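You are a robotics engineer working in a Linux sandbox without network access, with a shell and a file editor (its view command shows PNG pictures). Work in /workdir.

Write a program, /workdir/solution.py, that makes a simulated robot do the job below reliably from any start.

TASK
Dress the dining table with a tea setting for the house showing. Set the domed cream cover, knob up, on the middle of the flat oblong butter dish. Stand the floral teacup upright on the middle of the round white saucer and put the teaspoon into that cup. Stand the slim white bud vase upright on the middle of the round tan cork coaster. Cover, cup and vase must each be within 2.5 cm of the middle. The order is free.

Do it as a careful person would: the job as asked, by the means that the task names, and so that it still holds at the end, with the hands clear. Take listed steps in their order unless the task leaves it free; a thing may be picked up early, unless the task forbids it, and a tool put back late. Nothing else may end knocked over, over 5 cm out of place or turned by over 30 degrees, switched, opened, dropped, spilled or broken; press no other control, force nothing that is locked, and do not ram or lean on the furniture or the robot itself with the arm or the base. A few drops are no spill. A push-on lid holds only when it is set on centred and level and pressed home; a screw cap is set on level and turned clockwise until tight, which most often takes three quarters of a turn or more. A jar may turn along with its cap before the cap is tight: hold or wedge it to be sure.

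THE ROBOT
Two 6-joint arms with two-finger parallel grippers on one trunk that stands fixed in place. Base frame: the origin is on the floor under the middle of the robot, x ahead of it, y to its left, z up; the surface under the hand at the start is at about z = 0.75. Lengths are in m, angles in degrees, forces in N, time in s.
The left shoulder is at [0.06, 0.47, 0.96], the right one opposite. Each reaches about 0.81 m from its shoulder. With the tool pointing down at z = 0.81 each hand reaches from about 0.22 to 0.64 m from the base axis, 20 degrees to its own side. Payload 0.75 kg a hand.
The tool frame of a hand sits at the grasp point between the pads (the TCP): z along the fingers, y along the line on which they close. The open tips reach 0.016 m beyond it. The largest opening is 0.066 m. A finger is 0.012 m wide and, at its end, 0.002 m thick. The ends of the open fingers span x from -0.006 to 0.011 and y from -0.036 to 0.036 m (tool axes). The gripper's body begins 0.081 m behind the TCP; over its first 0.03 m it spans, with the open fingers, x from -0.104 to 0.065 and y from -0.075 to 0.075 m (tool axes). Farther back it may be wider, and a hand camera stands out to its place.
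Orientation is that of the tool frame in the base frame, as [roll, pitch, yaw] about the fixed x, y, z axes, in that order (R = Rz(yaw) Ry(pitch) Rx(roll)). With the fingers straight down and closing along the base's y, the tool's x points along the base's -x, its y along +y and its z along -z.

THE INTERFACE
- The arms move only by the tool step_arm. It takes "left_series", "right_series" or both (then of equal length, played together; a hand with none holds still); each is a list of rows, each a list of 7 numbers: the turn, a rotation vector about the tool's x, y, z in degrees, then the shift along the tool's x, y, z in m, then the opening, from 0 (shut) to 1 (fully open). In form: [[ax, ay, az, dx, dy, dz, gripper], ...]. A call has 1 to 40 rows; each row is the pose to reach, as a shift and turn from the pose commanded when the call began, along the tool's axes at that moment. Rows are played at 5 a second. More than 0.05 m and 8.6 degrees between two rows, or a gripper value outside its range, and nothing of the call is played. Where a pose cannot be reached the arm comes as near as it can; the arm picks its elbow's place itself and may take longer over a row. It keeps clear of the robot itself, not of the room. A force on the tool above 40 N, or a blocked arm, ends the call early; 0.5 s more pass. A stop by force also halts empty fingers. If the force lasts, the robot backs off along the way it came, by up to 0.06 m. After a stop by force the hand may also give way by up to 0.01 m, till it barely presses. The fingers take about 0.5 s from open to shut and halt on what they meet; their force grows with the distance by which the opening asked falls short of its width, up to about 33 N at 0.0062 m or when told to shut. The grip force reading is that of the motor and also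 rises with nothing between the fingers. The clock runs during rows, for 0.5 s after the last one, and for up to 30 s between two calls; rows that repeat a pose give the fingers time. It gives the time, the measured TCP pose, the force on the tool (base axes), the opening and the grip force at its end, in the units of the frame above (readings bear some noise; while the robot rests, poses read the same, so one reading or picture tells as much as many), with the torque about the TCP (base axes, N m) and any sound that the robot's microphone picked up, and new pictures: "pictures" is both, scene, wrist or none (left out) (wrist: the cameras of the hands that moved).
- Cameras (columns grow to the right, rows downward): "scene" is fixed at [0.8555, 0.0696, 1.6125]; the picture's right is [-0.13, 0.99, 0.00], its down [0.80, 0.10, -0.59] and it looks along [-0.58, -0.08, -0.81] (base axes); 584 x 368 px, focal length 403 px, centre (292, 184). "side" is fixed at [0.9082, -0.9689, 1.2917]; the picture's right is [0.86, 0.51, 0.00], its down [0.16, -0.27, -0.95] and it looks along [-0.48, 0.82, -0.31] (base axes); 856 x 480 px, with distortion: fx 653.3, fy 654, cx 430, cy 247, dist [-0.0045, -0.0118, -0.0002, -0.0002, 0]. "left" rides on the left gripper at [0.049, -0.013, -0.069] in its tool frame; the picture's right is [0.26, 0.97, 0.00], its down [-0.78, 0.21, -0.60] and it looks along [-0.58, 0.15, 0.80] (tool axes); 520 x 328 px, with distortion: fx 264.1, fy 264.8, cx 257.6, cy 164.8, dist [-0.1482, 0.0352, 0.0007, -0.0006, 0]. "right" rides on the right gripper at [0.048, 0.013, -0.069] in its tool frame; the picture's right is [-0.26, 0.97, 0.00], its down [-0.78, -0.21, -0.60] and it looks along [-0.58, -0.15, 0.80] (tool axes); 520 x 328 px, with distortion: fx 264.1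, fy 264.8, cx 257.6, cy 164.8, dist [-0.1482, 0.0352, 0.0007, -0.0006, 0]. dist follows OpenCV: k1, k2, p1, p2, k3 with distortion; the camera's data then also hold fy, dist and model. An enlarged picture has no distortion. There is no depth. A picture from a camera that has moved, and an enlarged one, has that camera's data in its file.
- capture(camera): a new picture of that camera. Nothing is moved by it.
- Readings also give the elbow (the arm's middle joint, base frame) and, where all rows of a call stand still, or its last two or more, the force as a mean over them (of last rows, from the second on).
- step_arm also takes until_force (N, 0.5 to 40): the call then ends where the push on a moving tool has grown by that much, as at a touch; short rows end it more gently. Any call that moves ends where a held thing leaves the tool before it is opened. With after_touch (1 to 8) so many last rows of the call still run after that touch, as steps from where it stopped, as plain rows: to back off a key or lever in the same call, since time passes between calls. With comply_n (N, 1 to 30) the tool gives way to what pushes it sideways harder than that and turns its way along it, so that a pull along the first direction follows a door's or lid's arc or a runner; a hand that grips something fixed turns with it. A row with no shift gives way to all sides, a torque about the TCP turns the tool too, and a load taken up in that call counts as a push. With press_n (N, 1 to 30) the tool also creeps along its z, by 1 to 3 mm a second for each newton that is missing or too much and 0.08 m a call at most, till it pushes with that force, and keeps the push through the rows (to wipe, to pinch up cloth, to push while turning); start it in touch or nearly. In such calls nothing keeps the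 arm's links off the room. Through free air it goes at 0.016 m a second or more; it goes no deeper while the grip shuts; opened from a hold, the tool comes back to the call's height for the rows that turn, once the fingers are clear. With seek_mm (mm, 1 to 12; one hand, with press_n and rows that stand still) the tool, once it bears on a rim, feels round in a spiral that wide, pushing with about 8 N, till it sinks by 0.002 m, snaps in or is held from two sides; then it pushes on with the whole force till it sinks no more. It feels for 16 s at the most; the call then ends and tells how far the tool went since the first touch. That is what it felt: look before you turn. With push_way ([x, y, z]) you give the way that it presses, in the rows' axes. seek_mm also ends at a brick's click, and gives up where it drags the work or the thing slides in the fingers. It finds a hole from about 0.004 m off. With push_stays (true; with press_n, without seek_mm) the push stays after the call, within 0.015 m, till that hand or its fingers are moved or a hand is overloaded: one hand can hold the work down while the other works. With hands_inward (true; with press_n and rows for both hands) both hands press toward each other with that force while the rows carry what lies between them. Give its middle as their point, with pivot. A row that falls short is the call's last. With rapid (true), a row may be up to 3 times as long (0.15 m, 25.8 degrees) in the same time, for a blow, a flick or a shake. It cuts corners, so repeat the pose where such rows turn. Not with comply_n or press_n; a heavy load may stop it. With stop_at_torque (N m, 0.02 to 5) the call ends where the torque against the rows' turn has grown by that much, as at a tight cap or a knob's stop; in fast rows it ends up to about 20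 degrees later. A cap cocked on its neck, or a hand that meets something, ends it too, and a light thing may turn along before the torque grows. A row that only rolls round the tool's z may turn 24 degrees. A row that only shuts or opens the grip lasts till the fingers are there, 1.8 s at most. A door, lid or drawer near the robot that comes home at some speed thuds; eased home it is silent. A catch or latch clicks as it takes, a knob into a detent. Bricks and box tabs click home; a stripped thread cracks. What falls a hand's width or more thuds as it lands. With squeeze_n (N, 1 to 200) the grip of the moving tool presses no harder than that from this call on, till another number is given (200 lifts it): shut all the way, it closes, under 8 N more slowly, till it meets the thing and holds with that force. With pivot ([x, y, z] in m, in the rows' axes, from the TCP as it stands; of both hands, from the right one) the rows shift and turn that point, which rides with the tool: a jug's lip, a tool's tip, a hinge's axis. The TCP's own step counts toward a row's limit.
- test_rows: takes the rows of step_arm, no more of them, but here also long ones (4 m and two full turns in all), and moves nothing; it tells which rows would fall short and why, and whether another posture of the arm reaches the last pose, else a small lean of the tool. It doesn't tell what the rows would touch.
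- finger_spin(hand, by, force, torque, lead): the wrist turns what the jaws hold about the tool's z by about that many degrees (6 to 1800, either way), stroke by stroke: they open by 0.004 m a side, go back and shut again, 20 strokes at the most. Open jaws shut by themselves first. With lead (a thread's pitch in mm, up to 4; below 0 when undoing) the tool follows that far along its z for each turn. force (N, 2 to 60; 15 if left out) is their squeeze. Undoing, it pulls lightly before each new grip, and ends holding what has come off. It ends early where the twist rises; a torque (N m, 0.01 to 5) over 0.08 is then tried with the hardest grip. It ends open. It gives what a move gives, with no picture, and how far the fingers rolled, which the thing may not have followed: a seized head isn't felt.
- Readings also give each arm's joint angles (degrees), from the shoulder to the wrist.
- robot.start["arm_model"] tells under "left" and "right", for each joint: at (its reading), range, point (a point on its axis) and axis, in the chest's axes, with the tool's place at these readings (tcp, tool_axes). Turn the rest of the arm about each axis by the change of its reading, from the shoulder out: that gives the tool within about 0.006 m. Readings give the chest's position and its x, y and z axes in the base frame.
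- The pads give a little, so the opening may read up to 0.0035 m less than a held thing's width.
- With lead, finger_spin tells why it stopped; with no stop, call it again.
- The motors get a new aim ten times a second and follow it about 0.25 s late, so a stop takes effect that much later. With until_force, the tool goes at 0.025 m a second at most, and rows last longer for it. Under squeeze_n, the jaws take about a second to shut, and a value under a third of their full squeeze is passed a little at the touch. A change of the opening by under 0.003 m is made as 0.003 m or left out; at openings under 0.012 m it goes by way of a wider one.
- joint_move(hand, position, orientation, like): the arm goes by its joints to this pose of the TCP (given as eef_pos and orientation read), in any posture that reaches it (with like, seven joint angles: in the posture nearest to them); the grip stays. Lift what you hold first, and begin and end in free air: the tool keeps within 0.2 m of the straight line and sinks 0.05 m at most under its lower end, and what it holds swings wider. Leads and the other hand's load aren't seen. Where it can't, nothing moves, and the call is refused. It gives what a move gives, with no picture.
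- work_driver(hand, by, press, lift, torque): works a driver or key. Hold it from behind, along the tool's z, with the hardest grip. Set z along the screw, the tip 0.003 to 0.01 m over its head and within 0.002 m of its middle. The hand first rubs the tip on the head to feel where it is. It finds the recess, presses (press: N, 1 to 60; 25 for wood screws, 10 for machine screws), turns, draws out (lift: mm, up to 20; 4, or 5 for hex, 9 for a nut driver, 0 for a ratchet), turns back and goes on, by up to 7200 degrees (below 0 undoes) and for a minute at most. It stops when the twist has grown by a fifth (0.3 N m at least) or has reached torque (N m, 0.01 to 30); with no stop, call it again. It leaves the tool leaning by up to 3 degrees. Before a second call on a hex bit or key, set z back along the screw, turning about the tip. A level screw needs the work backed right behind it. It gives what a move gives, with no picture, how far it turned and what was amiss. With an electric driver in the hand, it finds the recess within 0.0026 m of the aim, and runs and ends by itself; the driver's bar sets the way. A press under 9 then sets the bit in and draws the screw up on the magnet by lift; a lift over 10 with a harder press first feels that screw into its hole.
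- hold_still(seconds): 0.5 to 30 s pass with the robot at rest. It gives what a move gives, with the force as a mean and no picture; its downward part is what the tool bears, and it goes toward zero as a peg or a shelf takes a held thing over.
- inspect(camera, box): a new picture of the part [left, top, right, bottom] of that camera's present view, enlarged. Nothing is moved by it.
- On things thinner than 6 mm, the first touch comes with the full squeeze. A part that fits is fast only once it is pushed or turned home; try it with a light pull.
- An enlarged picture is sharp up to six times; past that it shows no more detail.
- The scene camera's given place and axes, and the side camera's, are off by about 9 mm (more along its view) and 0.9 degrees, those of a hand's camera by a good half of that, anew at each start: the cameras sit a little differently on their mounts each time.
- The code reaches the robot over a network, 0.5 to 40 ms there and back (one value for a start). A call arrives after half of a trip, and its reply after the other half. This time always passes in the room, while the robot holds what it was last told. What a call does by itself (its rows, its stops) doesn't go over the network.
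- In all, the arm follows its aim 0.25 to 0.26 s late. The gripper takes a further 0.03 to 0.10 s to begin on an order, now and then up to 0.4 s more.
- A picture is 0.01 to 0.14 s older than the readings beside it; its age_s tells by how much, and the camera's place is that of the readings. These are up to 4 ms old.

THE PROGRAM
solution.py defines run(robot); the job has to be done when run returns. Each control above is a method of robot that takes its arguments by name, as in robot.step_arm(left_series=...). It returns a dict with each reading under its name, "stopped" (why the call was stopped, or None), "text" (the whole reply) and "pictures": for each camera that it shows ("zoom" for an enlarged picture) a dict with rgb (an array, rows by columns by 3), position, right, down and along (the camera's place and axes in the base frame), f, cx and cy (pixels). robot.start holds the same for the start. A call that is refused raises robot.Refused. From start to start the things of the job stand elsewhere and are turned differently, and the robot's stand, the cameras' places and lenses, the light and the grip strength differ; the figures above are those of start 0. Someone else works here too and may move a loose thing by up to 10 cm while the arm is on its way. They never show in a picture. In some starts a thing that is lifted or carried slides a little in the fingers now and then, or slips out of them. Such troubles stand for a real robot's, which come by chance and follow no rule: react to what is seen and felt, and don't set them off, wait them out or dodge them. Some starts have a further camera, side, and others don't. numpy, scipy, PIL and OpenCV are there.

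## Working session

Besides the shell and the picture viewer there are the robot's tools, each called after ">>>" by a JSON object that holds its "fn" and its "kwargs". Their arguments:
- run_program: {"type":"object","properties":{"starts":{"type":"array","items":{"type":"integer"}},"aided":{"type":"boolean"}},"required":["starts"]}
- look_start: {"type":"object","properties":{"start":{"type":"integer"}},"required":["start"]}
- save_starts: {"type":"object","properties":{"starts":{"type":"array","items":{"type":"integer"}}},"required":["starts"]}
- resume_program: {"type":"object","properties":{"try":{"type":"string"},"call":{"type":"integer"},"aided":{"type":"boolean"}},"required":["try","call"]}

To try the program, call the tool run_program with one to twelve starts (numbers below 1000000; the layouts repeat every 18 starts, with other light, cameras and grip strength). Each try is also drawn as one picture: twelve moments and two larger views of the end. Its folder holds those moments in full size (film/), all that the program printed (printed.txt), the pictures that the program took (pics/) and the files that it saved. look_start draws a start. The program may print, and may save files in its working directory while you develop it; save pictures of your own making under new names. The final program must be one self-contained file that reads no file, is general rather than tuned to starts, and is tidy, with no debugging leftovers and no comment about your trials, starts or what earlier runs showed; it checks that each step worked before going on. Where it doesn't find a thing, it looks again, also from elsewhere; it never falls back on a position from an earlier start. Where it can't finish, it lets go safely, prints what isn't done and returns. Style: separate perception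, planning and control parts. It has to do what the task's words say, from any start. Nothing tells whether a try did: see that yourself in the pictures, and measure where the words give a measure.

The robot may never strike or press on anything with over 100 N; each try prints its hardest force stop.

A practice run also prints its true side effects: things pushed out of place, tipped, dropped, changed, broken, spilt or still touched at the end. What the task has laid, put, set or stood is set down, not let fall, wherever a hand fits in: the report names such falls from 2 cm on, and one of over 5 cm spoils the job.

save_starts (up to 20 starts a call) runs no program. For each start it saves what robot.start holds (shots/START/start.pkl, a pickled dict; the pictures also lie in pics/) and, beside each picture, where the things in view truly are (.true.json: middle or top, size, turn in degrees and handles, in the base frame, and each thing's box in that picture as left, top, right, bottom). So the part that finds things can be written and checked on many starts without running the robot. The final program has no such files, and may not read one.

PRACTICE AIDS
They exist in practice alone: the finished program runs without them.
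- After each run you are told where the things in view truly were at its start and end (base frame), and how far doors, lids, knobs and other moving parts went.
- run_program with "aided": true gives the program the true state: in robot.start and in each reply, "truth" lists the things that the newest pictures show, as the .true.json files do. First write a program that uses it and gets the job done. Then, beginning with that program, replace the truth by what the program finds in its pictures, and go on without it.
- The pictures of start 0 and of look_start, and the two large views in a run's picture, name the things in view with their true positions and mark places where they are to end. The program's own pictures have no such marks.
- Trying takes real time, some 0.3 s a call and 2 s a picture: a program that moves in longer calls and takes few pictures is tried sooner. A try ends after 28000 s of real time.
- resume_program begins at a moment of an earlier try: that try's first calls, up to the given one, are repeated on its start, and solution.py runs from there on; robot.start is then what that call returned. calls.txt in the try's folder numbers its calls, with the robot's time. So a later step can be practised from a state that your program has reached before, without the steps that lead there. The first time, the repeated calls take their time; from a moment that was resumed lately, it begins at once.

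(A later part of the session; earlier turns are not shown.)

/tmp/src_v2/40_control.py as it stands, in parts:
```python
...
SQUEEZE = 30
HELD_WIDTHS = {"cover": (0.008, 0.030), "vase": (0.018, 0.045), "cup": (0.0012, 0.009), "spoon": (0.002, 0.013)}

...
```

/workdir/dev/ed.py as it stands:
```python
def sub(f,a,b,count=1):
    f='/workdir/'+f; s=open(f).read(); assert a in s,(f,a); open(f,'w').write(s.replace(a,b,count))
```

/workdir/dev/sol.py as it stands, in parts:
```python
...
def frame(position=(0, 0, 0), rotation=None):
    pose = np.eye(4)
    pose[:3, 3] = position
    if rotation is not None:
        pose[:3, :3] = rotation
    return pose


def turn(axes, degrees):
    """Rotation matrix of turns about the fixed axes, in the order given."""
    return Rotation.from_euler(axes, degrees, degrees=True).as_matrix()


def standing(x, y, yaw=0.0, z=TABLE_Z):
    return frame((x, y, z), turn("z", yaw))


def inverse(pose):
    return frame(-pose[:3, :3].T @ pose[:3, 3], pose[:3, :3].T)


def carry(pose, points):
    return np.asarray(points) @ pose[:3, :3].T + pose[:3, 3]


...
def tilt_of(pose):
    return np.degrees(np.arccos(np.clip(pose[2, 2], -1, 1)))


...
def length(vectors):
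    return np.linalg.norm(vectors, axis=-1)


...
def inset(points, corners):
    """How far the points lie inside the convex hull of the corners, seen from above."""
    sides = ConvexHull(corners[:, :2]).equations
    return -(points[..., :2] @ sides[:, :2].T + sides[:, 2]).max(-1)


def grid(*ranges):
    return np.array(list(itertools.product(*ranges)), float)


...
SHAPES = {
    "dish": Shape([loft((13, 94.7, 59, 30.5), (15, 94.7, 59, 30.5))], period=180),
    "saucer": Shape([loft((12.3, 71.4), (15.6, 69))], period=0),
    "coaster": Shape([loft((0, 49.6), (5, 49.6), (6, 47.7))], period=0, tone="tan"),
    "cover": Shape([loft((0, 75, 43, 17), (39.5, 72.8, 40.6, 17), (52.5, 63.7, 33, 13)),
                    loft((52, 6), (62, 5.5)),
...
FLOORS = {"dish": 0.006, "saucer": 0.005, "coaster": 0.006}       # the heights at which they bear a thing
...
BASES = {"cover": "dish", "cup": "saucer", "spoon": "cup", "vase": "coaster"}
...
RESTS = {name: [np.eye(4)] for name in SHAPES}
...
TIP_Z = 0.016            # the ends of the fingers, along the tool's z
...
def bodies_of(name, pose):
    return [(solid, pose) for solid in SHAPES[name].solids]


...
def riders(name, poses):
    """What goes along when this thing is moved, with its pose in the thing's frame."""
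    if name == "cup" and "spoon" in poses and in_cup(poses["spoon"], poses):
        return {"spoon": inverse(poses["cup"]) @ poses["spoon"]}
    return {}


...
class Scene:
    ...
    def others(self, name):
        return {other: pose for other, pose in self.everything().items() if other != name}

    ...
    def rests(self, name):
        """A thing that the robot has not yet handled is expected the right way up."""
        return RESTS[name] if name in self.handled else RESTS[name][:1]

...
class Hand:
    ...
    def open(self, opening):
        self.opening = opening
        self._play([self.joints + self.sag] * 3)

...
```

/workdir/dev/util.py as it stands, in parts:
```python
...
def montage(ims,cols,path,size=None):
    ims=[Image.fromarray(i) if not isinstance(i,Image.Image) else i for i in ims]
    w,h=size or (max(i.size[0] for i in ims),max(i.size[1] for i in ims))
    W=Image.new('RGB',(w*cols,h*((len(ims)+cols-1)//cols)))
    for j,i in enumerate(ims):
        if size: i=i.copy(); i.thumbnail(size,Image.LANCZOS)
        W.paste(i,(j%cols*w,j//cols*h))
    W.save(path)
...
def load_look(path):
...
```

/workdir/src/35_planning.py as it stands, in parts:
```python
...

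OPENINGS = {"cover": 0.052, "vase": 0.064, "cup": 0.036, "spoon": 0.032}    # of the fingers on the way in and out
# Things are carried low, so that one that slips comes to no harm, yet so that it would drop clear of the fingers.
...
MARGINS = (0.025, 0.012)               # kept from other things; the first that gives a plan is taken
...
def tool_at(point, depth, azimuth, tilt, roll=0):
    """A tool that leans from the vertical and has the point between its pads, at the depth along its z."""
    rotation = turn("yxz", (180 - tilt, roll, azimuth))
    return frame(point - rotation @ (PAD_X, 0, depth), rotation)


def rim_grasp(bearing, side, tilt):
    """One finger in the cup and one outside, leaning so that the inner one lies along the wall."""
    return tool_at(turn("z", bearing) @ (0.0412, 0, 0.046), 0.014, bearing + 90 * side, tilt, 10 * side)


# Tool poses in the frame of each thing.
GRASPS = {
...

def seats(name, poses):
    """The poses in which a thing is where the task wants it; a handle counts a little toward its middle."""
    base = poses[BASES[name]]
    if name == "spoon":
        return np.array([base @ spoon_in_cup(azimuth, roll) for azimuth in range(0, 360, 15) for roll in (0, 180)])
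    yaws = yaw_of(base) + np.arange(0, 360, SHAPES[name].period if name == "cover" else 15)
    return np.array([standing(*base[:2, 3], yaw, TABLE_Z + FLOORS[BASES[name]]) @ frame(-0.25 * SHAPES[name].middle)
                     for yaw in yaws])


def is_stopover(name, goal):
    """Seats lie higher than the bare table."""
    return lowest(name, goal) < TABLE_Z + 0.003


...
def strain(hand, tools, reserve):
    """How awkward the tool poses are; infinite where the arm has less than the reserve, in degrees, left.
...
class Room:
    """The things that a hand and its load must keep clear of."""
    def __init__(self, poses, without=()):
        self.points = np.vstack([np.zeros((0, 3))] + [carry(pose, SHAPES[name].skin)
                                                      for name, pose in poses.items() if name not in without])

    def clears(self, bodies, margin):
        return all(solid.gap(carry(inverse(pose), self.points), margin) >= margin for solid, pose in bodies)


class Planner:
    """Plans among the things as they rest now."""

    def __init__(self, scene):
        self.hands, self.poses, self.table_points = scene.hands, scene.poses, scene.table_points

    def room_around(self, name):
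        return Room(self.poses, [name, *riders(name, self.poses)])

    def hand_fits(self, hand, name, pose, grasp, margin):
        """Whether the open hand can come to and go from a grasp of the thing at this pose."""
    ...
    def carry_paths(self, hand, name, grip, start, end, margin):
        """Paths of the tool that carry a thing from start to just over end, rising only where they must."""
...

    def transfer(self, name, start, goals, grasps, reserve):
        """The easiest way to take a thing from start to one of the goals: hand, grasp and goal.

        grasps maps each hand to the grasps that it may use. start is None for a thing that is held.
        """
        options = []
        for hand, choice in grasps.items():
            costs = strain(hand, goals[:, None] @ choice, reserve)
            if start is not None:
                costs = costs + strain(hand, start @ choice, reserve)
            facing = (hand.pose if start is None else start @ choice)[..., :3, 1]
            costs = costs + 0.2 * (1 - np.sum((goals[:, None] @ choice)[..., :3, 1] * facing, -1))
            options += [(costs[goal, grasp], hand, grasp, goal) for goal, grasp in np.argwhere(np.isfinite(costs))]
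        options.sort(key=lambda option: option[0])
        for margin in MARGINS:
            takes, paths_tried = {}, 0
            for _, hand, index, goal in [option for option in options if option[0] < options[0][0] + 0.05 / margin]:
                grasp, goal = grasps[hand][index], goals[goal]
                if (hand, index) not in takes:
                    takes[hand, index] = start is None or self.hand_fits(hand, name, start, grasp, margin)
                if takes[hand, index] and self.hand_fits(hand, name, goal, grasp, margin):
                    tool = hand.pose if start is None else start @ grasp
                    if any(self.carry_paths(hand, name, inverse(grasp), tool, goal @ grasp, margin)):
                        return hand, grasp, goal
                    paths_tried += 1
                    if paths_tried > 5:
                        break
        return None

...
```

>>> {"fn": "run_program", "kwargs": {"starts": [0,1,2,4], "aided": true}}

```text
start 0: the program ran to its end; ended at 825 s after 355 calls; force stops 0; side effects: bud vase tipped; bud vase was dropped, not set down; picture: runs/012_start0/film.png
truly, at the start (base frame, m): butter dish lid middle [0.555, 0.227, 0.787], turned 90.0 degrees; butter dish top [0.576, -0.008, 0.756], turned 94.0 degrees; floral teacup middle [0.325, 0.196, 0.783], turned 0.0 degrees; saucer top [0.39, 0.047, 0.755], turned 0.0 degrees; teaspoon middle [0.337, -0.064, 0.757], turned 5.0 degrees; bud vase middle [0.516, -0.227, 0.825], turned -13.0 degrees; coaster top [0.358, -0.203, 0.756], turned 74.0 degrees; coaster middle [0.358, -0.203, 0.753], turned 74.0 degrees; gold-rimmed saucer middle [0.39, 0.047, 0.759], turned 0.0 degrees; butter dish middle [0.576, -0.008, 0.758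], turned 94.0 degrees
truly, at the end (base frame, m): butter dish lid middle [0.58, -0.007, 0.794], turned 94.0 degrees; floral teacup middle [0.398, 0.046, 0.788], turned 0.0 degrees; saucer top [0.39, 0.047, 0.755], turned 0.0 degrees; teaspoon middle [0.385, -0.004, 0.768], turned -1.0 degrees; bud vase middle [0.551, -0.276, 0.777], turned -71.0 degrees; coaster top [0.358, -0.203, 0.756], turned 74.0 degrees; coaster middle [0.358, -0.203, 0.753], turned 74.0 degrees
own drop of the cover
the cover has slipped from the fingers
own drop of the cup
the cup has slipped from the fingers
own drop of the spoon
the spoon has slipped from the fingers
own drop of the spoon
the spoon has slipped from the fingers
own drop of the vase
the vase has slipped from the fingers
own drop of the vase
the vase has slipped from the fingers
done: set the cover on the butter dish
done: stand the cup on the saucer
NOT done: put the spoon into the cup
NOT done: stand the vase on the coaster
end: cover 3 cup 6 spoon 52 vase 206
looks 44 cpu 619

start 1: the program ran to its end; ended at 383 s after 204 calls; force stops 0; side effects: bud vase was let fall 4 cm into its place; picture: runs/012_start1/film.png
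truly, at the start (base frame, m): butter dish lid middle [0.578, 0.299, 0.787], turned 90.0 degrees; butter dish top [0.604, 0.076, 0.756], turned -116.0 degrees; floral teacup middle [0.357, 0.248, 0.783], turned 0.0 degrees; saucer top [0.418, 0.019, 0.755], turned 87.0 degrees; teaspoon middle [0.339, -0.118, 0.757], turned -178.0 degrees; bud vase middle [0.64, -0.25, 0.825], turned -116.0 degrees; coaster top [0.424, -0.21, 0.756], turned -107.0 degrees; gold-rimmed saucer middle [0.418, 0.019, 0.759], turned 87.0 degrees; coaster middle [0.424, -0.21, 0.753], turned -107.0 degrees; butter dish middle [0.604, 0.076, 0.758], turned -116.0 degrees
truly, at the end (base frame, m): butter dish lid middle [0.605, 0.078, 0.794], turned 65.0 degrees; floral teacup middle [0.431, 0.011, 0.788], turned -17.0 degrees; saucer top [0.418, 0.019, 0.755], turned 87.0 degrees; teaspoon middle [0.448, 0.018, 0.811], turned -166.0 degrees; bud vase middle [0.427, -0.205, 0.831], turned -133.0 degrees; coaster top [0.424, -0.21, 0.756], turned -107.0 degrees; coaster middle [0.424, -0.21, 0.753], turned -107.0 degrees
own drop of the cover
the cover has slipped from the fingers
own drop of the cup
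the cup has slipped from the fingers
own drop of the spoon
the spoon has slipped from the fingers
own drop of the vase
the vase has slipped from the fingers
done: set the cover on the butter dish
done: stand the cup on the saucer
done: put the spoon into the cup
done: stand the vase on the coaster
end: cover 1 cup 4 spoon 18 vase 6
looks 37 cpu 161

start 2: the program ran to its end; ended at 429 s after 225 calls; force stops 0; side effects: none; picture: runs/012_start2/film.png
truly, at the start (base frame, m): butter dish lid middle [0.566, 0.16, 0.787], turned 90.0 degrees; butter dish top [0.56, -0.138, 0.756], turned 14.0 degrees; floral teacup middle [0.402, 0.188, 0.783], turned 0.0 degrees; saucer top [0.35, 0.001, 0.755], turned -18.0 degrees; teaspoon middle [0.336, -0.228, 0.757], turned -85.0 degrees; bud vase middle [0.551, -0.29, 0.825], turned -82.0 degrees; coaster top [0.418, -0.385, 0.756], turned 77.0 degrees; coaster middle [0.418, -0.385, 0.753], turned 77.0 degrees; butter dish middle [0.56, -0.138, 0.758], turned 14.0 degrees; gold-rimmed saucer middle [0.35, 0.001, 0.759], turned -18.0 degrees
truly, at the end (base frame, m): butter dish lid middle [0.561, -0.136, 0.794], turned 13.0 degrees; butter dish top [0.56, -0.138, 0.756], turned 14.0 degrees; floral teacup middle [0.36, -0.001, 0.788], turned 3.0 degrees; saucer top [0.35, 0.001, 0.755], turned -18.0 degrees; teaspoon middle [0.32, 0.011, 0.811], turned -21.0 degrees; bud vase middle [0.419, -0.384, 0.831], turned -86.0 degrees; coaster top [0.418, -0.385, 0.756], turned 77.0 degrees; coaster middle [0.418, -0.385, 0.753], turned 77.0 degrees
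own drop of the cover
the cover has slipped from the fingers
own drop of the cup
the cup has slipped from the fingers
own drop of the spoon
the spoon has slipped from the fingers
own drop of the spoon
the spoon has slipped from the fingers
own drop of the vase
the vase has slipped from the fingers
own drop of the vase
the vase has slipped from the fingers
done: set the cover on the butter dish
done: stand the cup on the saucer
done: put the spoon into the cup
done: stand the vase on the coaster
end: cover 2 cup 5 spoon 42 vase 1
looks 48 cpu 157

start 4: the program ran to its end; ended at 441 s after 201 calls; force stops 0; side effects: bud vase was let fall 4 cm into its place; picture: runs/012_start4/film.png
truly, at the start (base frame, m): butter dish lid middle [0.524, 0.231, 0.787], turned 90.0 degrees; butter dish top [0.59, 0.04, 0.756], turned 90.0 degrees; floral teacup middle [0.35, 0.291, 0.783], turned 0.0 degrees; saucer top [0.36, 0.097, 0.755], turned 178.0 degrees; teaspoon middle [0.378, -0.053, 0.757], turned 180.0 degrees; bud vase middle [0.512, -0.23, 0.825], turned -20.0 degrees; coaster top [0.312, -0.139, 0.756], turned -102.0 degrees; coaster middle [0.312, -0.139, 0.753], turned -102.0 degrees; gold-rimmed saucer middle [0.36, 0.097, 0.759], turned 178.0 degrees; butter dish middle [0.59, 0.04, 0.758], turned 90.0 degrees
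truly, at the end (base frame, m): butter dish lid middle [0.59, 0.039, 0.794], turned 90.0 degrees; floral teacup middle [0.371, 0.093, 0.788], turned -16.0 degrees; saucer top [0.359, 0.097, 0.755], turned 179.0 degrees; teaspoon middle [0.442, 0.008, 0.757], turned -146.0 degrees; bud vase middle [0.322, -0.13, 0.831], turned -26.0 degrees; coaster top [0.312, -0.139, 0.756], turned -103.0 degrees
own drop of the cover
the cover has slipped from the fingers
own drop of the cup
the cup has slipped from the fingers
own drop of the spoon
the spoon has slipped from the fingers
own drop of the vase
the vase has slipped from the fingers
own drop of the vase
the vase has slipped from the fingers
done: set the cover on the butter dish
done: stand the cup on the saucer
NOT done: put the spoon into the cup
done: stand the vase on the coaster
end: cover 1 cup 2 spoon 111 vase 13
looks 39 cpu 221
```

```bash
cd /workdir; for s in 0 4; do echo == $s; grep -n "DROPPED\|MOVED spoon\|MOVED vase\|find\|plan \|SETBACK\|safest" runs/012_start$s/log.txt | cut -c1-190 | sed -n 8,70p; done
```

```text
== 0
12:[7 9s] plan cover left goal [578.  -4. 756.] tilt 40 q [-39.  21.  37. -22.  36.  26.] cpu 0.0
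31:[25 62s] plan cover left goal [578.  -4. 756.] tilt 40 q [-38.  21.  37. -22.  36.  26.] cpu 0.0
32:[25 62s] safest_path heights 3 3 3 4 4 4 4 5 5 5 4 4 4 4 4 3 3 cpu 0.5
36:[30 73s] DROPPED cover from 0.017 [578.6  -4.3 767.9]
37:[30 73s] SETBACK in reach own drop of the cover
38:[30 73s] SETBACK in bring own drop of the cover
39:[30 73s] SETBACK in deliver the cover has slipped from the fingers
40:[36 82s] find spoon spots 4 -> [340. -59. 750.] 0.76 cpu 2.6
41:[37 82s] find cover spots 4 -> [583.  -3. 756.] 0.87 cpu 1.6
46:[37 82s] plan cup left goal [390.  51. 755.] tilt 10 q [-59.  34.  56.   6.  68.  -5.] cpu 0.0
66:[54 111s] plan cup left goal [390.  51. 755.] tilt 8 q [-58.  34.  56.   4.  68.  -7.] cpu 0.0
67:[54 111s] safest_path heights 3 3 3 3 3 3 3 4 4 4 4 3 3 cpu 0.2
68:[55 118s] DROPPED cup from 0.032 [389.4  51.9 781.9]
69:[55 118s] SETBACK in bring own drop of the cup
70:[55 118s] SETBACK in deliver the cup has slipped from the fingers
71:[61 126s] find spoon spots 4 -> [340. -59. 750.] 0.74 cpu 2.6
72:[63 126s] find cup spots 4 -> [402.  71. 756.] 0.78 cpu 2.8
77:[63 126s] plan cup left goal [390.  52. 755.] tilt 10 q [-58.  42.  72.   5.  55.  25.] cpu 0.0
96:[80 158s] plan cup left goal [389.  52. 755.] tilt 8 q [-57.  40.  69.   4.  58.  27.] cpu 0.0
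97:[80 158s] safest_path heights 3 3 3 3 cpu 0.1
113:[98 180s] find spoon spots 4 -> [340. -58. 750.] 0.77 cpu 4.3
118:[98 180s] plan spoon left goal [350.  61. 810.] tilt 15 q [-51.  36.  55. -14.  83. -35.] cpu 0.1
119:[103 193s] find spoon spots 4 -> [340. -58. 750.] 0.77 cpu 3.3
134:[113 212s] MOVED spoon [0.337, -0.065, 0.757] -> [0.337, -0.06, 0.765] yaw 6.0 6.0 tilt 1
138:[115 212s] plan spoon left goal [350.  61. 809.] tilt 16 q [-50.  35.  53. -15.  85. -34.] cpu 0.0
139:[115 212s] safest_path heights 2 2 4 5 6 6 6 8 9 9 9 9 9 9 cpu 0.4
140:[116 215s] DROPPED spoon from 0.041 [370.6 -37.3 797.7]
141:[116 215s] SETBACK in bring own drop of the spoon
142:[116 215s] SETBACK in deliver the spoon has slipped from the fingers
143:[123 225s] find spoon spots 4 -> [355. -47. 750.] 0.80 cpu 11.0
148:[123 225s] plan spoon left goal [350.  41. 809.] tilt 25 q [-47.  31.  50. -27.  84. -59.] cpu 0.0
163:[144 272s] MOVED spoon [0.351, -0.054, 0.757] -> [0.35, -0.053, 0.77] yaw 4.0 4.0 tilt 3
167:[146 272s] plan spoon left goal [351.  41. 810.] tilt 31 q [-45.  30.  47. -32.  87. -57.] cpu 0.0
168:[146 272s] safest_path heights 2 4 5 6 8 9 9 9 9 9 9 9 9 cpu 0.4
169:[147 276s] DROPPED spoon from 0.097 [383.5  16.5 872.3]
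170:[147 276s] SETBACK in bring own drop of the spoon
171:[147 276s] SETBACK in deliver the spoon has slipped from the fingers
172:[153 284s] find spoon spots 4 -> None 0.00 cpu 9.7
173:[154 284s] find spoon spots 4 -> None 0.00 cpu 3.0
174:[157 284s] find spoon spots 45 -> [ 241. -170.  750.] 0.46 cpu 41.6
175:[159 284s] find spoon spots 4 -> [ 237. -196.  765.] 0.46 cpu 3.1
176:[161 284s] find spoon spots 4 -> [237. 220. 750.] 0.47 cpu 3.1
177:[162 284s] find spoon spots 4 -> None 0.00 cpu 2.4
178:[163 284s] find spoon spots 4 -> None 0.00 cpu 2.3
179:[164 284s] find spoon spots 4 -> None 0.00 cpu 2.4
180:[165 284s] find spoon spots 4 -> None 0.00 cpu 2.4
181:[166 284s] find spoon spots 4 -> None 0.00 cpu 2.3
182:[167 284s] find spoon spots 4 -> None 0.00 cpu 2.4
187:[167 284s] plan vase right goal [ 360. -197.  756.] tilt 0 q [40. 60. 88.  1. 66. -2.] cpu 0.0
202:[181 366s] MOVED vase [0.516, -0.228, 0.826] -> [0.516, -0.228, 0.86] yaw -13.0 -13.0 tilt 1
206:[183 366s] plan vase right goal [ 360. -197.  756.] tilt 1 q [41. 62. 90.  1. 64. -1.] cpu 0.0
207:[183 366s] safest_path heights 4 4 4 4 4 4 4 4 4 4 4 4 cpu 0.2
208:[184 369s] DROPPED vase from 0.043 [ 508.8 -191.8  793.4]
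209:[184 369s] SETBACK in bring own drop of the vase
210:[184 369s] SETBACK in deliver the vase has slipped from the fingers
211:[190 376s] find vase spots 4 -> [ 516. -219.  750.] 0.88 cpu 3.7
212:[190 376s] find spoon spots 4 -> None 0.00 cpu 9.4
213:[191 376s] find spoon spots 4 -> None 0.00 cpu 3.0
214:[193 376s] find spoon spots 45 -> [ 238. -216.  750.] 0.49 cpu 39.6
215:[196 376s] find spoon spots 4 -> [ 236. -184.  750.] 0.55 cpu 3.2
216:[198 376s] find spoon spots 4 -> [232. 110. 765.] 0.50 cpu 3.1
217:[200 376s] find spoon spots 4 -> [ 236. -270.  750.] 0.45 cpu 2.2
218:[201 376s] find spoon spots 4 -> None 0.00 cpu 2.3
== 4
12:[7 10s] plan cover left goal [587.  41. 756.] tilt 40 q [-33.  23.  43. -33.  39.  42.] cpu 0.0
31:[21 58s] plan cover left goal [588.  42. 756.] tilt 39 q [-32.  22.  39. -32.  43.  41.] cpu 0.0
32:[21 58s] safest_path heights 3 4 4 4 4 5 5 5 5 5 4 4 4 4 3 cpu 0.4
36:[25 68s] DROPPED cover from 0.019 [589.1  40.9 769.5]
37:[25 68s] SETBACK in reach own drop of the cover
38:[25 68s] SETBACK in bring own drop of the cover
39:[25 68s] SETBACK in deliver the cover has slipped from the fingers
40:[30 77s] find dish spots 4 -> [588.  42. 750.] 0.65 cpu 1.0
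41:[31 77s] find cover spots 4 -> [588.  42. 757.] 0.81 cpu 1.9
46:[31 77s] plan cup left goal [355. 100. 755.] tilt 10 q [-57.  37.  64.   4.  70. -31.] cpu 0.0
65:[45 100s] plan cup left goal [355.  99. 755.] tilt 7 q [-56.  39.  66.   1.  69. -32.] cpu 0.0
66:[45 100s] safest_path heights 3 3 3 3 3 3 3 3 3 4 4 4 4 3 3 cpu 0.2
67:[46 106s] DROPPED cup from 0.03 [376.9 114.7 780. ]
68:[46 106s] SETBACK in bring own drop of the cup
69:[46 106s] SETBACK in deliver the cup has slipped from the fingers
70:[53 114s] find cup spots 4 -> [376. 115. 756.] 0.76 cpu 3.3
75:[53 114s] plan cup left goal [355. 101. 755.] tilt 10 q [-57.  50.  88.   6.  49.  25.] cpu 0.0
95:[68 140s] plan cup left goal [356. 101. 755.] tilt 8 q [-56.  52.  88.   2.  50.  29.] cpu 0.0
96:[68 140s] safest_path heights 3 3 3 3 cpu 0.1
116:[85 161s] plan spoon right goal [377. 133. 810.] tilt 36 q [62. 23. 35. -1. 41.  1.] cpu 0.1
131:[102 189s] MOVED spoon [0.378, -0.052, 0.758] -> [0.375, -0.055, 0.767] yaw -179.0 -179.0 tilt 2
135:[104 189s] plan spoon right goal [376. 133. 810.] tilt 33 q [62. 21. 31. -0. 47.  1.] cpu 0.1
136:[104 189s] safest_path heights 2 2 2 2 2 2 2 2 2 2 4 5 6 8 9 9 9 9 9 cpu 0.6
137:[105 195s] DROPPED spoon from 0.06 [424.4  19.8 838. ]
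138:[105 195s] SETBACK in bring own drop of the spoon
139:[105 195s] SETBACK in deliver the spoon has slipped from the fingers
140:[115 204s] find spoon spots 4 -> [443.  13. 750.] 0.64 cpu 11.6
141:[119 204s] find spoon spots 4 -> [443.  13. 750.] 0.65 cpu 3.9
142:[123 204s] find spoon spots 45 -> [439.  10. 750.] 0.68 cpu 42.9
147:[123 204s] plan spoon none cpu 1.8
148:[123 204s] plan spoon none cpu 1.8
149:[123 204s] plan spoon none cpu 1.8
150:[123 204s] plan vase right goal [ 310. -136.  756.] tilt 0 q [53. 60. 88.  1. 62.  5.] cpu 0.0
165:[134 275s] MOVED vase [0.512, -0.23, 0.825] -> [0.508, -0.233, 0.852] yaw -20.0 -20.0 tilt 1
169:[136 275s] plan vase right goal [ 310. -136.  756.] tilt 0 q [52. 60. 88.  2. 61.  4.] cpu 0.0
170:[136 275s] safest_path heights 4 4 4 4 4 4 4 4 4 4 4 4 4 4 4 4 cpu 0.3
171:[137 279s] DROPPED vase from 0.047 [ 478.  -119.4  797.3]
172:[137 279s] SETBACK in bring own drop of the vase
173:[137 279s] SETBACK in deliver the vase has slipped from the fingers
174:[146 286s] find spoon spots 4 -> [438.  10. 750.] 0.67 cpu 6.9
175:[147 286s] find vase spots 4 -> [ 490. -153.  750.] 0.82 cpu 3.7
180:[147 286s] plan spoon none cpu 1.9
181:[147 286s] plan spoon none cpu 2.0
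182:[147 286s] plan spoon none cpu 2.0
183:[147 286s] plan vase right goal [ 310. -135.  756.] tilt 0 q [52. 60. 88.  2. 61.  5.] cpu 0.0
198:[161 326s] MOVED vase [0.492, -0.156, 0.825] -> [0.488, -0.159, 0.851] yaw -20.0 -20.0 tilt 2
202:[163 326s] plan vase right goal [ 310. -135.  756.] tilt 0 q [52. 60. 88.  1. 61.  4.] cpu 0.0
203:[163 326s] safest_path heights 4 4 4 4 4 4 4 4 4 4 4 4 4 cpu 0.2
204:[164 333s] DROPPED vase from 0.044 [ 313.3 -132.2  794.8]
205:[164 333s] SETBACK in bring own drop of the vase
206:[164 333s] SETBACK in deliver the vase has slipped from the fingers
207:[169 340s] find coaster spots 4 -> [ 310. -135.  750.] 0.59 cpu 0.3
208:[172 340s] find spoon spots 4 -> [438.  11. 750.] 0.68 cpu 6.8
209:[173 340s] find vase spots 4 -> [ 321. -126.  756.] 0.85 cpu 3.1
214:[173 340s] plan spoon none cpu 1.6
215:[173 340s] plan spoon none cpu 1.7
216:[173 340s] plan spoon none cpu 1.7
217:[180 364s] find spoon spots 4 -> [442.  14. 750.] 0.71 cpu 8.8
222:[180 364s] plan spoon none cpu 1.6
223:[180 364s] plan spoon none cpu 1.6
224:[180 364s] plan spoon none cpu 1.7
225:[186 390s] find spoon spots 4 -> [439.  12. 750.] 0.74 cpu 7.4
230:[186 390s] plan spoon none cpu 1.5
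```

View /workdir/runs/012_start0/film.png

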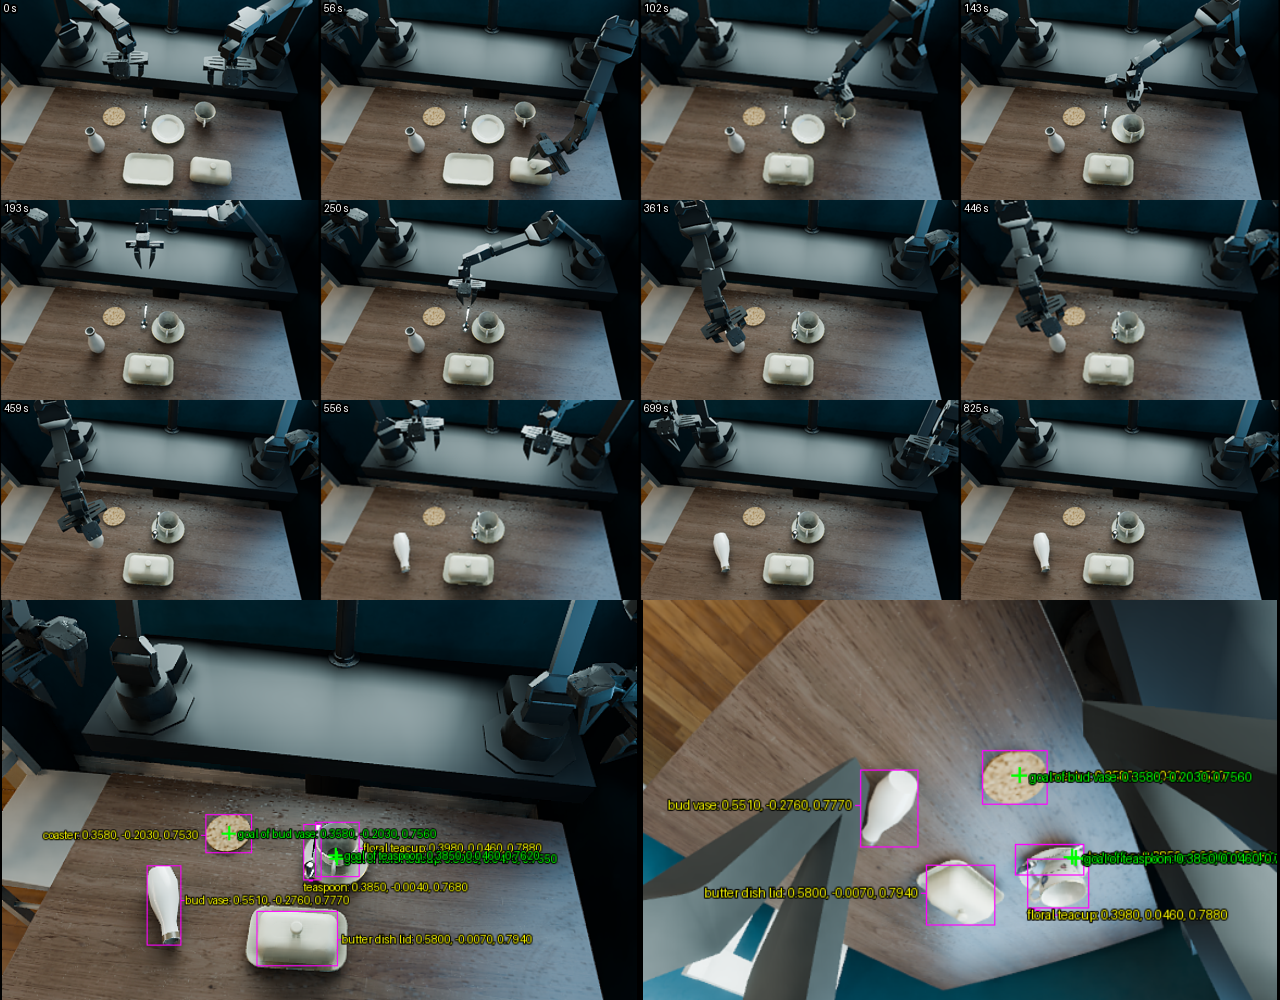

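```bash
cd /workdir && grep -n "DROPPED\|MOVED spoon\|MOVED vase\|find vase\|plan \|SETBACK\|safest\|LOOK\|err" runs/012_start0/log.txt | cut -c1-190 | tail -26; ls runs/012_start0/look*.jpg | tail -7; cd dev; python3 - <<'E'
from util import *
import glob
for s in (0,4):
    fs=sorted(glob.glob(f'../runs/012_start{s}/look*.pkl'))
    p,v,t=load_look(fs[-1]); print(t['spoon']); print(t['vase']); print({k:(x[:3,3]*1e3).round().tolist() for k,x in p.items()})
ims=[Image.open(sorted(glob.glob(f'../runs/012_start{s}/look*.jpg'))[k]) for s,k in ((0,-5),(0,-3),(4,-2))]
montage(ims,1,'/tmp/m.png')
E
```

```text
251:[223 466s] MOVED vase [0.517, -0.169, 0.777] -> [0.551, -0.274, 0.777] yaw 99.0 -70.0 tilt 94
252:[228 471s] find vase spots 4 -> [ 468. -312.  782.] 0.37 cpu 3.6
253:[229 471s] find vase spots 4 -> [ 458. -160.  782.] 0.33 cpu 1.2
254:[229 471s] find vase spots 45 -> [ 488. -304.  782.] 0.83 cpu 11.0
266:[245 471s] LOOK 40 dis:94/94/96/89 sau:88/97/85/91 coa:94/64/93/71 cov:85/90/89/75 cup:79/83/78/85 vas:93/72/83/87
269:[245 471s]     err [ 4.1  5.9 -0. ] vas[ 0.   0.4 -0.9]t94
270:[245 471s] plan vase none cpu 0.0
271:[245 471s] plan vase none cpu 0.0
272:[245 471s] plan vase none cpu 0.0
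284:[276 556s] LOOK 41 dis:95/96/94/89 sau:87/87/86/92 coa:94/87/98/70 cov:86/76/80/74 cup:78/82/80/85 vas:94/-/85/87
287:[276 556s]     err [ 3.7  5.9 -0. ] vas[ 0.1  0.7 -1.1]t94
288:[276 556s] plan vase none cpu 0.0
289:[276 556s] plan vase none cpu 0.0
290:[276 556s] plan vase none cpu 0.0
302:[303 628s] LOOK 42 dis:94/87/94/88 sau:87/90/92/92 coa:94/90/95/71 cov:85/89/86/74 cup:78/77/78/84 vas:93/87/92/87
305:[303 628s]     err [ 3.9  5.8 -0. ] vas[ 0.1  0.6 -0.9]t94
306:[303 628s] plan vase none cpu 0.0
307:[303 628s] plan vase none cpu 0.0
308:[303 628s] plan vase none cpu 0.0
320:[336 699s] LOOK 43 dis:95/-/-/90 sau:87/89/88/92 coa:95/-/96/72 cov:85/-/-/79 cup:79/83/-/83 vas:94/-/81/86
323:[336 699s]     err [ 3.9  6.2 -0. ] vas[-0.1  0.5 -1.3]t94
324:[336 699s] plan vase none cpu 0.0
325:[336 699s] plan vase none cpu 0.0
326:[336 699s] plan vase none cpu 0.0
338:[355 768s] LOOK 44 dis:95/92/96/89 sau:88/93/82/90 coa:94/69/93/71 cov:85/91/88/75 cup:79/83/78/84 vas:94/70/85/86
341:[355 768s]     err [ 4.   6.1 -0. ] vas[-0.1  0.5 -1.2]t94
runs/012_start0/look38.jpg
runs/012_start0/look39.jpg
runs/012_start0/look40.jpg
runs/012_start0/look41.jpg
runs/012_start0/look42.jpg
runs/012_start0/look43.jpg
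runs/012_start0/look44.jpg
{'name': 'teaspoon', 'centre': [0.385, -0.004, 0.768], 'size': [0.14, 0.029, 0.014], 'yaw': -1.0, 'tilt': 175, 'foot_top_z': [0.755, 0.781], 'handles': [[0.366, -0.003, 0.767]]}
{'name': 'bud vase', 'centre': [0.551, -0.276, 0.777], 'size': [0.06, 0.058, 0.15], 'yaw': -71.0, 'tilt': 94, 'foot_top_z': [0.731, 0.823]}
{'dish': [581.0, -2.0, 750.0], 'saucer': [394.0, 53.0, 750.0], 'coaster': [361.0, -196.0, 750.0], 'cover': [584.0, -1.0, 756.0], 'cup': [389.0, 52.0, 755.0], 'vase': [488.0, -303.0, 781.0]}
{'name': 'teaspoon', 'centre': [0.442, 0.008, 0.757], 'size': [0.14, 0.029, 0.014], 'yaw': -146.0, 'tilt': 13, 'foot_top_z': [0.747, 0.768], 'handles': [[0.458, 0.02, 0.757]]}
{'name': 'bud vase', 'centre': [0.322, -0.13, 0.831], 'size': [0.06, 0.058, 0.15], 'yaw': -26.0, 'tilt': 0, 'foot_top_z': [0.756, 0.906]}
{'dish': [589.0, 44.0, 750.0], 'saucer': [359.0, 101.0, 750.0], 'coaster': [311.0, -134.0, 750.0], 'cover': [589.0, 43.0, 757.0], 'cup': [357.0, 101.0, 756.0], 'spoon': [438.0, 11.0, 750.0], 'vase': [321.0, -125.0, 756.0]}
```

View /tmp/m.png

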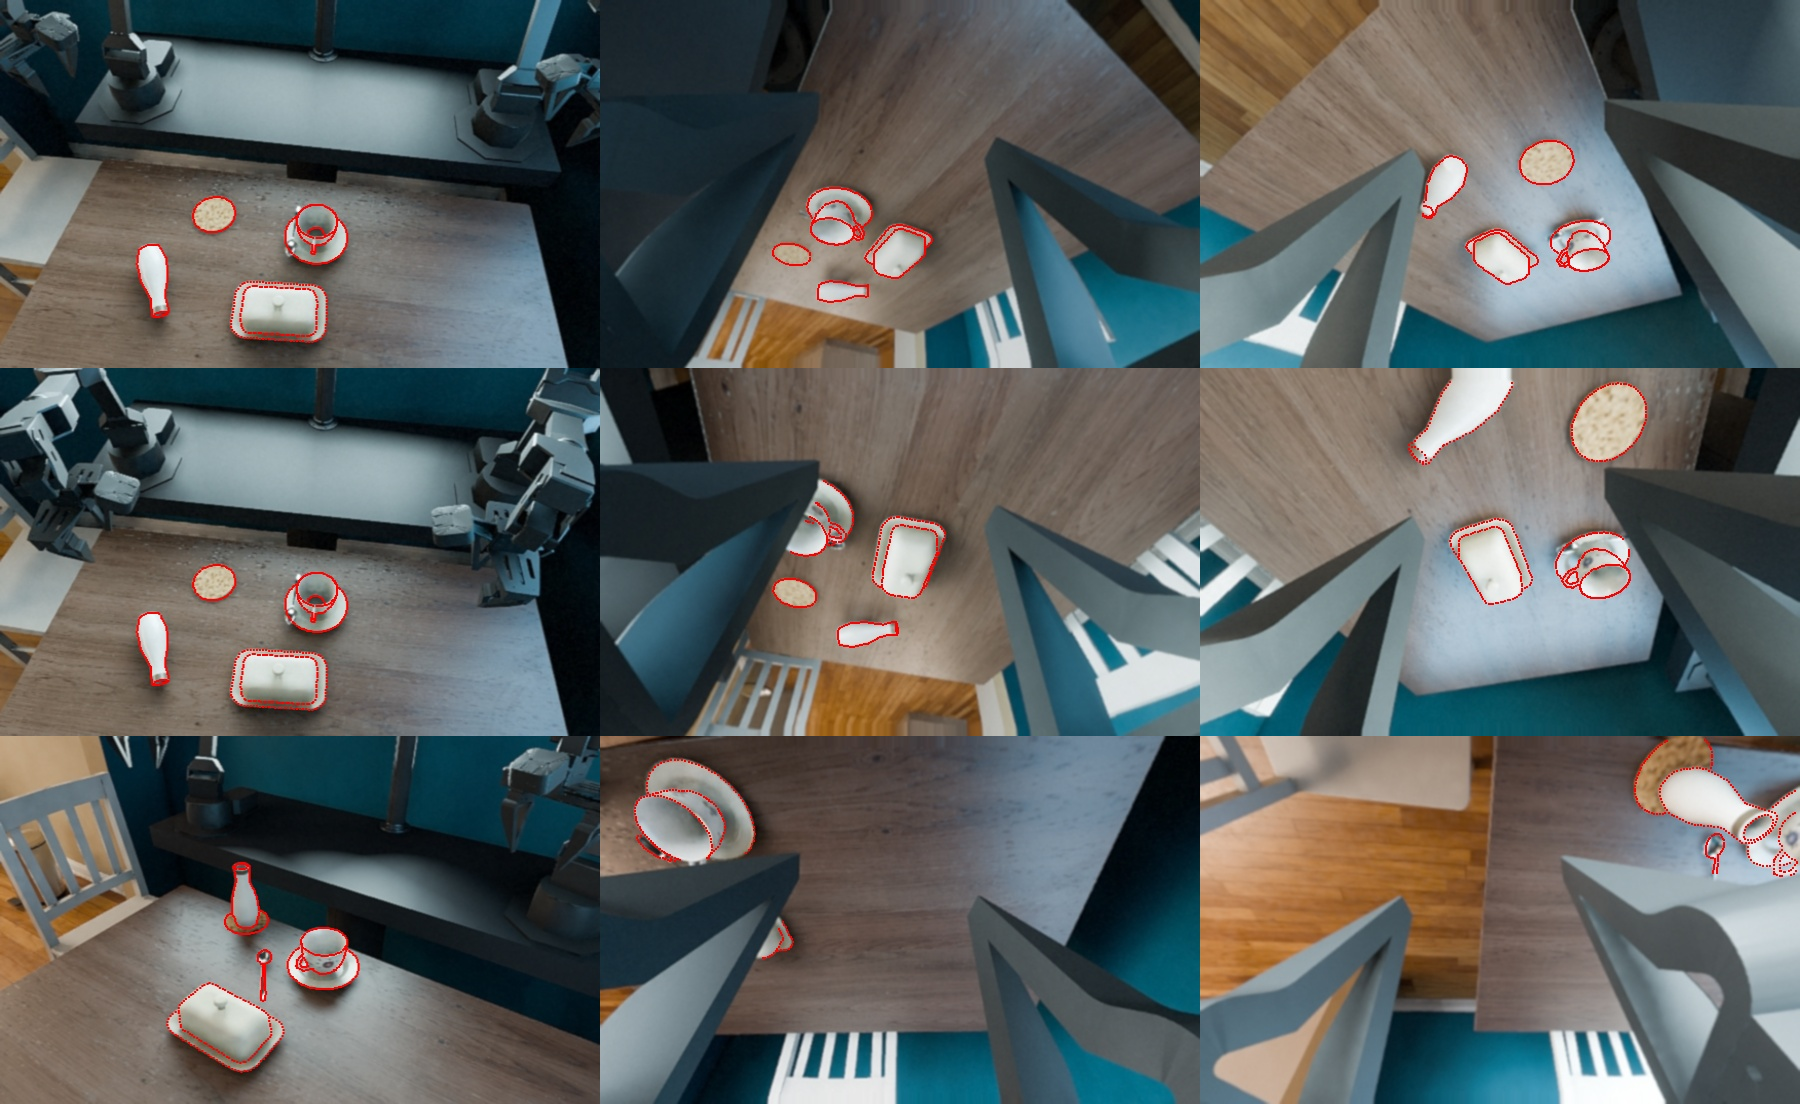

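```bash
cd /workdir && python3 - <<'E'
import sys; sys.path.insert(0,'dev')
from ed import sub
f='src/35_planning.py'
s=open(f).read()
a=s.index('# Tool poses in the frame of each thing.'); b=s.index('def seats')
s=s[:a]+'''def stem_grasps(tilts, rolls):
    """The fingertips on either side of the spoon's stem, whichever face is up."""
    return [face @ tool_at((-0.030, 0, 0.005 * np.sin(np.radians(abs(tilt)))), TIP_Z, azimuth, tilt, roll)
            for face in (np.eye(4), frame((0, 0, 0.011), turn("x", 180)))
            for azimuth in (0, 180) for tilt in tilts for roll in rolls]


def axis_grasps(height, tilts):
    return [tool_at((0, 0, height), 0.005, azimuth, tilt) for azimuth in range(0, 360, 15) for tilt in tilts]


# Tool poses in the frame of each thing. The awkward ones are for things that have fallen or lie far out.
GRASPS = {
    "cover": axis_grasps(0.067, (0, 15, 30, 40, 50)),
    "vase": axis_grasps(0.126, (0, 15, 30, 45, 60)),
    "cup": [rim_grasp(bearing, side, tilt)
            for bearing in range(60, 301, 15) for side in (1, -1) for tilt in (-15, 0, 15, 30)],
    "spoon": stem_grasps(range(-30, 41, 10), [0]),
}
AWKWARD_GRASPS = {
    "cover": axis_grasps(0.067, [57]),
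    "vase": axis_grasps(0.065, (-135, -115, -90, -65, 50, 65, 90, 115, 135)),
    "cup": [rim_grasp(bearing, side, 42) for bearing in range(60, 301, 15) for side in (1, -1)],
    "spoon": stem_grasps((-50, -40, 50), [0]) + stem_grasps(range(-45, 46, 15), (-25, -13, 13, 25)),
}


'''+s[b:]
s=s.replace('''    def __init__(self, scene):
        self.hands, self.poses, self.table_points = scene.hands, scene.poses, scene.table_points
''','''    def __init__(self, scene, reserve=2, awkward=True, moved=None):
        self.scene, self.reserve, self.awkward = scene, reserve, awkward
        self.poses = {**scene.poses, **(moved or {})}
''')
s=s.replace('''    """Plans among the things as they rest now."""
''','''    """Plans among the things as they rest now, or as they would if some were moved.

    reserve: the degrees that the joints keep from their limits.
    awkward: whether the awkward grasps may be used.
    """
''')
s=s.replace('self.table_points','self.scene.table_points')
a=s.index('    def transfer')
s=s[:a]+'''    def transfer(self, name, start, goals, grasps):
        """The easiest way to take a thing from start to one of the goals: hand, grasp and goal.

        grasps maps each hand to the grasps that it may use. start is None for a thing that is held.
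        """
        options, tall = [], Room(self.poses, [name, *riders(name, self.poses), *FLOORS, BASES[name]])
        goals = goals[[tall.clears(bodies_of(name, goal), 0.003) for goal in goals]]
        for hand, choice in grasps.items():
            costs = strain(hand, goals[:, None] @ choice, self.reserve)
            if start is not None:
                costs = costs + strain(hand, start @ choice, self.reserve)
            facing = (hand.pose if start is None else start @ choice)[..., :3, 1]
            costs = costs + 0.2 * (1 - np.sum((goals[:, None] @ choice)[..., :3, 1] * facing, -1))
            options += [(costs[goal, grasp], hand, grasp, goal) for goal, grasp in np.argwhere(np.isfinite(costs))]
        options.sort(key=lambda option: option[0])
        for margin, worse_by in zip(MARGINS, (2, 10 if self.awkward else 4)):
            takes, paths_tried = {}, 0
            for _, hand, index, goal in [option for option in options if option[0] < options[0][0] + worse_by]:
                grasp, goal = grasps[hand][index], goals[goal]
                if (hand, index) not in takes:
                    takes[hand, index] = start is None or self.hand_fits(hand, name, start, grasp, margin)
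                if takes[hand, index] and self.hand_fits(hand, name, goal, grasp, margin):
                    tool = hand.pose if start is None else start @ grasp
                    if any(self.carry_paths(hand, name, inverse(grasp), tool, goal @ grasp, margin)):
                        return hand, grasp, goal
                    paths_tried += 1
                    if paths_tried > 5:
                        break
        return None

    def all_grasps(self, name):
        grasps = np.array(GRASPS[name] + AWKWARD_GRASPS[name] * self.awkward)
        return {hand: grasps for hand in self.scene.hands.values()}

    def possible_grasps(self, name):
        """The grasps with which each hand can take the thing where it rests."""
        pose = self.poses[name]
        return {hand: np.reshape([grasp for grasp in choice[np.isfinite(strain(hand, pose @ choice, self.reserve))]
                                  if self.hand_fits(hand, name, pose, grasp, MARGINS[-1])], (-1, 4, 4))
                for hand, choice in self.all_grasps(name).items()}

    def has_room(self, name, place, margin):
        """Whether the thing, with all that is under and over it, is clear of the others."""
        return (inset(self.room_around(name).points, carry(place, SHAPES[name].corners)) < -margin).all()

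    def places(self, name, pose):
        """Poses all over the table: the right way up and, if the thing is not, also as it lies."""
        spots = grid(np.arange(0.2, 0.8, 0.025), np.arange(-0.5, 0.5, 0.025))
        spots = spots[inset(spots, self.scene.table_points) > 0.6 * SHAPES[name].radius]
        turns = [(yaw, RESTS[name][0]) for yaw in range(0, SHAPES[name].period or 1, 30)]
        turns += [(yaw, rest) for yaw in range(0, 360, 30) for rest in RESTS[name][1:] if tilt_of(pose) > 45]
        return np.reshape([standing(x, y, yaw) @ rest for x, y in spots for yaw, rest in turns], (-1, 4, 4))

    def stopovers(self, name, start, grasps, places):
        """Those of the places that are free and from which a hand can take the thing to its seat, the best first."""
        def costs(hand, choice, at_other_end):
            useful = np.isfinite(at_other_end)
            both = strain(hand, places[:, None] @ choice[useful], self.reserve) + at_other_end[useful]
            return both.min(1, initial=np.inf)

        goals, any_grasp = seats(name, self.poses), self.all_grasps(name)
        there = [costs(hand, choice, np.zeros(1) if start is None else strain(hand, start @ choice, self.reserve))
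                 for hand, choice in grasps.items()]
        onward = [costs(hand, choice, strain(hand, goals[:, None] @ choice, self.reserve).min(0))
                  for hand, choice in any_grasp.items()]
        total = np.min(there, 0) + np.min(onward, 0)
        order = [index for index in np.argsort(total) if np.isfinite(total[index])]
        for margin in MARGINS:
            free = (places[index] for index in order if self.has_room(name, places[index], margin))
            for place in itertools.islice(free, 0, 30, 3):
                if self.transfer(name, place, goals, any_grasp):
                    yield place

    def route(self, name, start, grasps, pose):
        """A transfer to the thing's seat, or else to a stopover."""
        if BASES[name] not in self.poses:
            return None
        legs = (self.transfer(name, start, place[None], grasps)
                for place in self.stopovers(name, start, grasps, self.places(name, pose)))
        return self.transfer(name, start, seats(name, self.poses), grasps) or next(filter(None, legs), None)

    def plan(self, name):
        """The next transfer of a resting thing."""
        return self.route(name, self.poses[name], self.possible_grasps(name), self.poses[name])

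    def goal_of_held(self, hand, intended):
        """Where the held thing is to go: to the stopover that was intended, if it was one and is still free."""
        name, grasps = hand.held, {hand: inverse(hand.grip)[None]}
        stopover = is_stopover(name, intended) and self.has_room(name, intended, 0.005)
        leg = self.transfer(name, None, intended[None], grasps) if stopover else None
        leg = leg or self.route(name, None, grasps, hand.pose @ hand.grip)
        return leg[2] if leg else None

    def aside(self, name, blocked):
        """A transfer that takes a thing out of the way of another, as far from it as is convenient."""
        start, grasps = self.poses[name], self.possible_grasps(name)
        for distance in (0.2, 0.15):
            places = self.places(name, start)
            places = places[length(places[:, :2, 3] - blocked[:2, 3]) > distance]
            for place in self.stopovers(name, start, grasps, places):
                leg = self.transfer(name, start, place[None], grasps)
                if leg:
                    return leg
        return None
'''
open(f,'w').write(s)
sub('src/40_control.py','"vase": (0.018, 0.045)','"vase": (0.018, 0.061)')
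sub(f,'"vase": 0.064','"vase": 0.066')
E
sed -n '/^def next_step/,$p' src/50_task.py
```

```text
def next_step(scene, tries):
    """The first open step for which there is a plan, with its hand, grasp and goal; one often tried comes last."""
    planner = Planner(scene)
    for name, reserve in itertools.product(sorted(STEPS, key=lambda name: tries[name] // 3), RESERVES):
        ready = name != "spoon" or is_done("cup", scene.poses)
        if ready and name in scene.poses and not is_done(name, scene.poses):
            plan = planner.plan(name, scene.poses[name], planner.all_grasps(name), reserve)
            if plan:
                return name, *plan
    return None


def run(robot):
    hands = {side: Hand(robot, side) for side in HANDS}
    scene, tries, fruitless = Scene(robot, hands), dict.fromkeys(STEPS, 0), 0
    for rounds_left in range(ROUNDS, -1, -1):
        try:
            for hand in hands.values():
                withdraw(hand, fruitless)
            scene.survey()
            if all(is_done(name, scene.poses) for name in STEPS) or fruitless == len(VIEWPOINTS) or not rounds_left:
                break
            step = next_step(scene, tries)
            fruitless = 0 if step else fruitless + 1
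            if step:
                name, hand, grasp, goal = step
                tries[name] += 1
                for other in hands.values():
                    withdraw(other)
                pick_up(scene, hand, name, grasp)
                deliver(scene, hand, goal)
        except Setback as setback:
            print(setback)
    for name, step in STEPS.items():
        print(("done: " if is_done(name, scene.poses) else "NOT done: ") + step)
```

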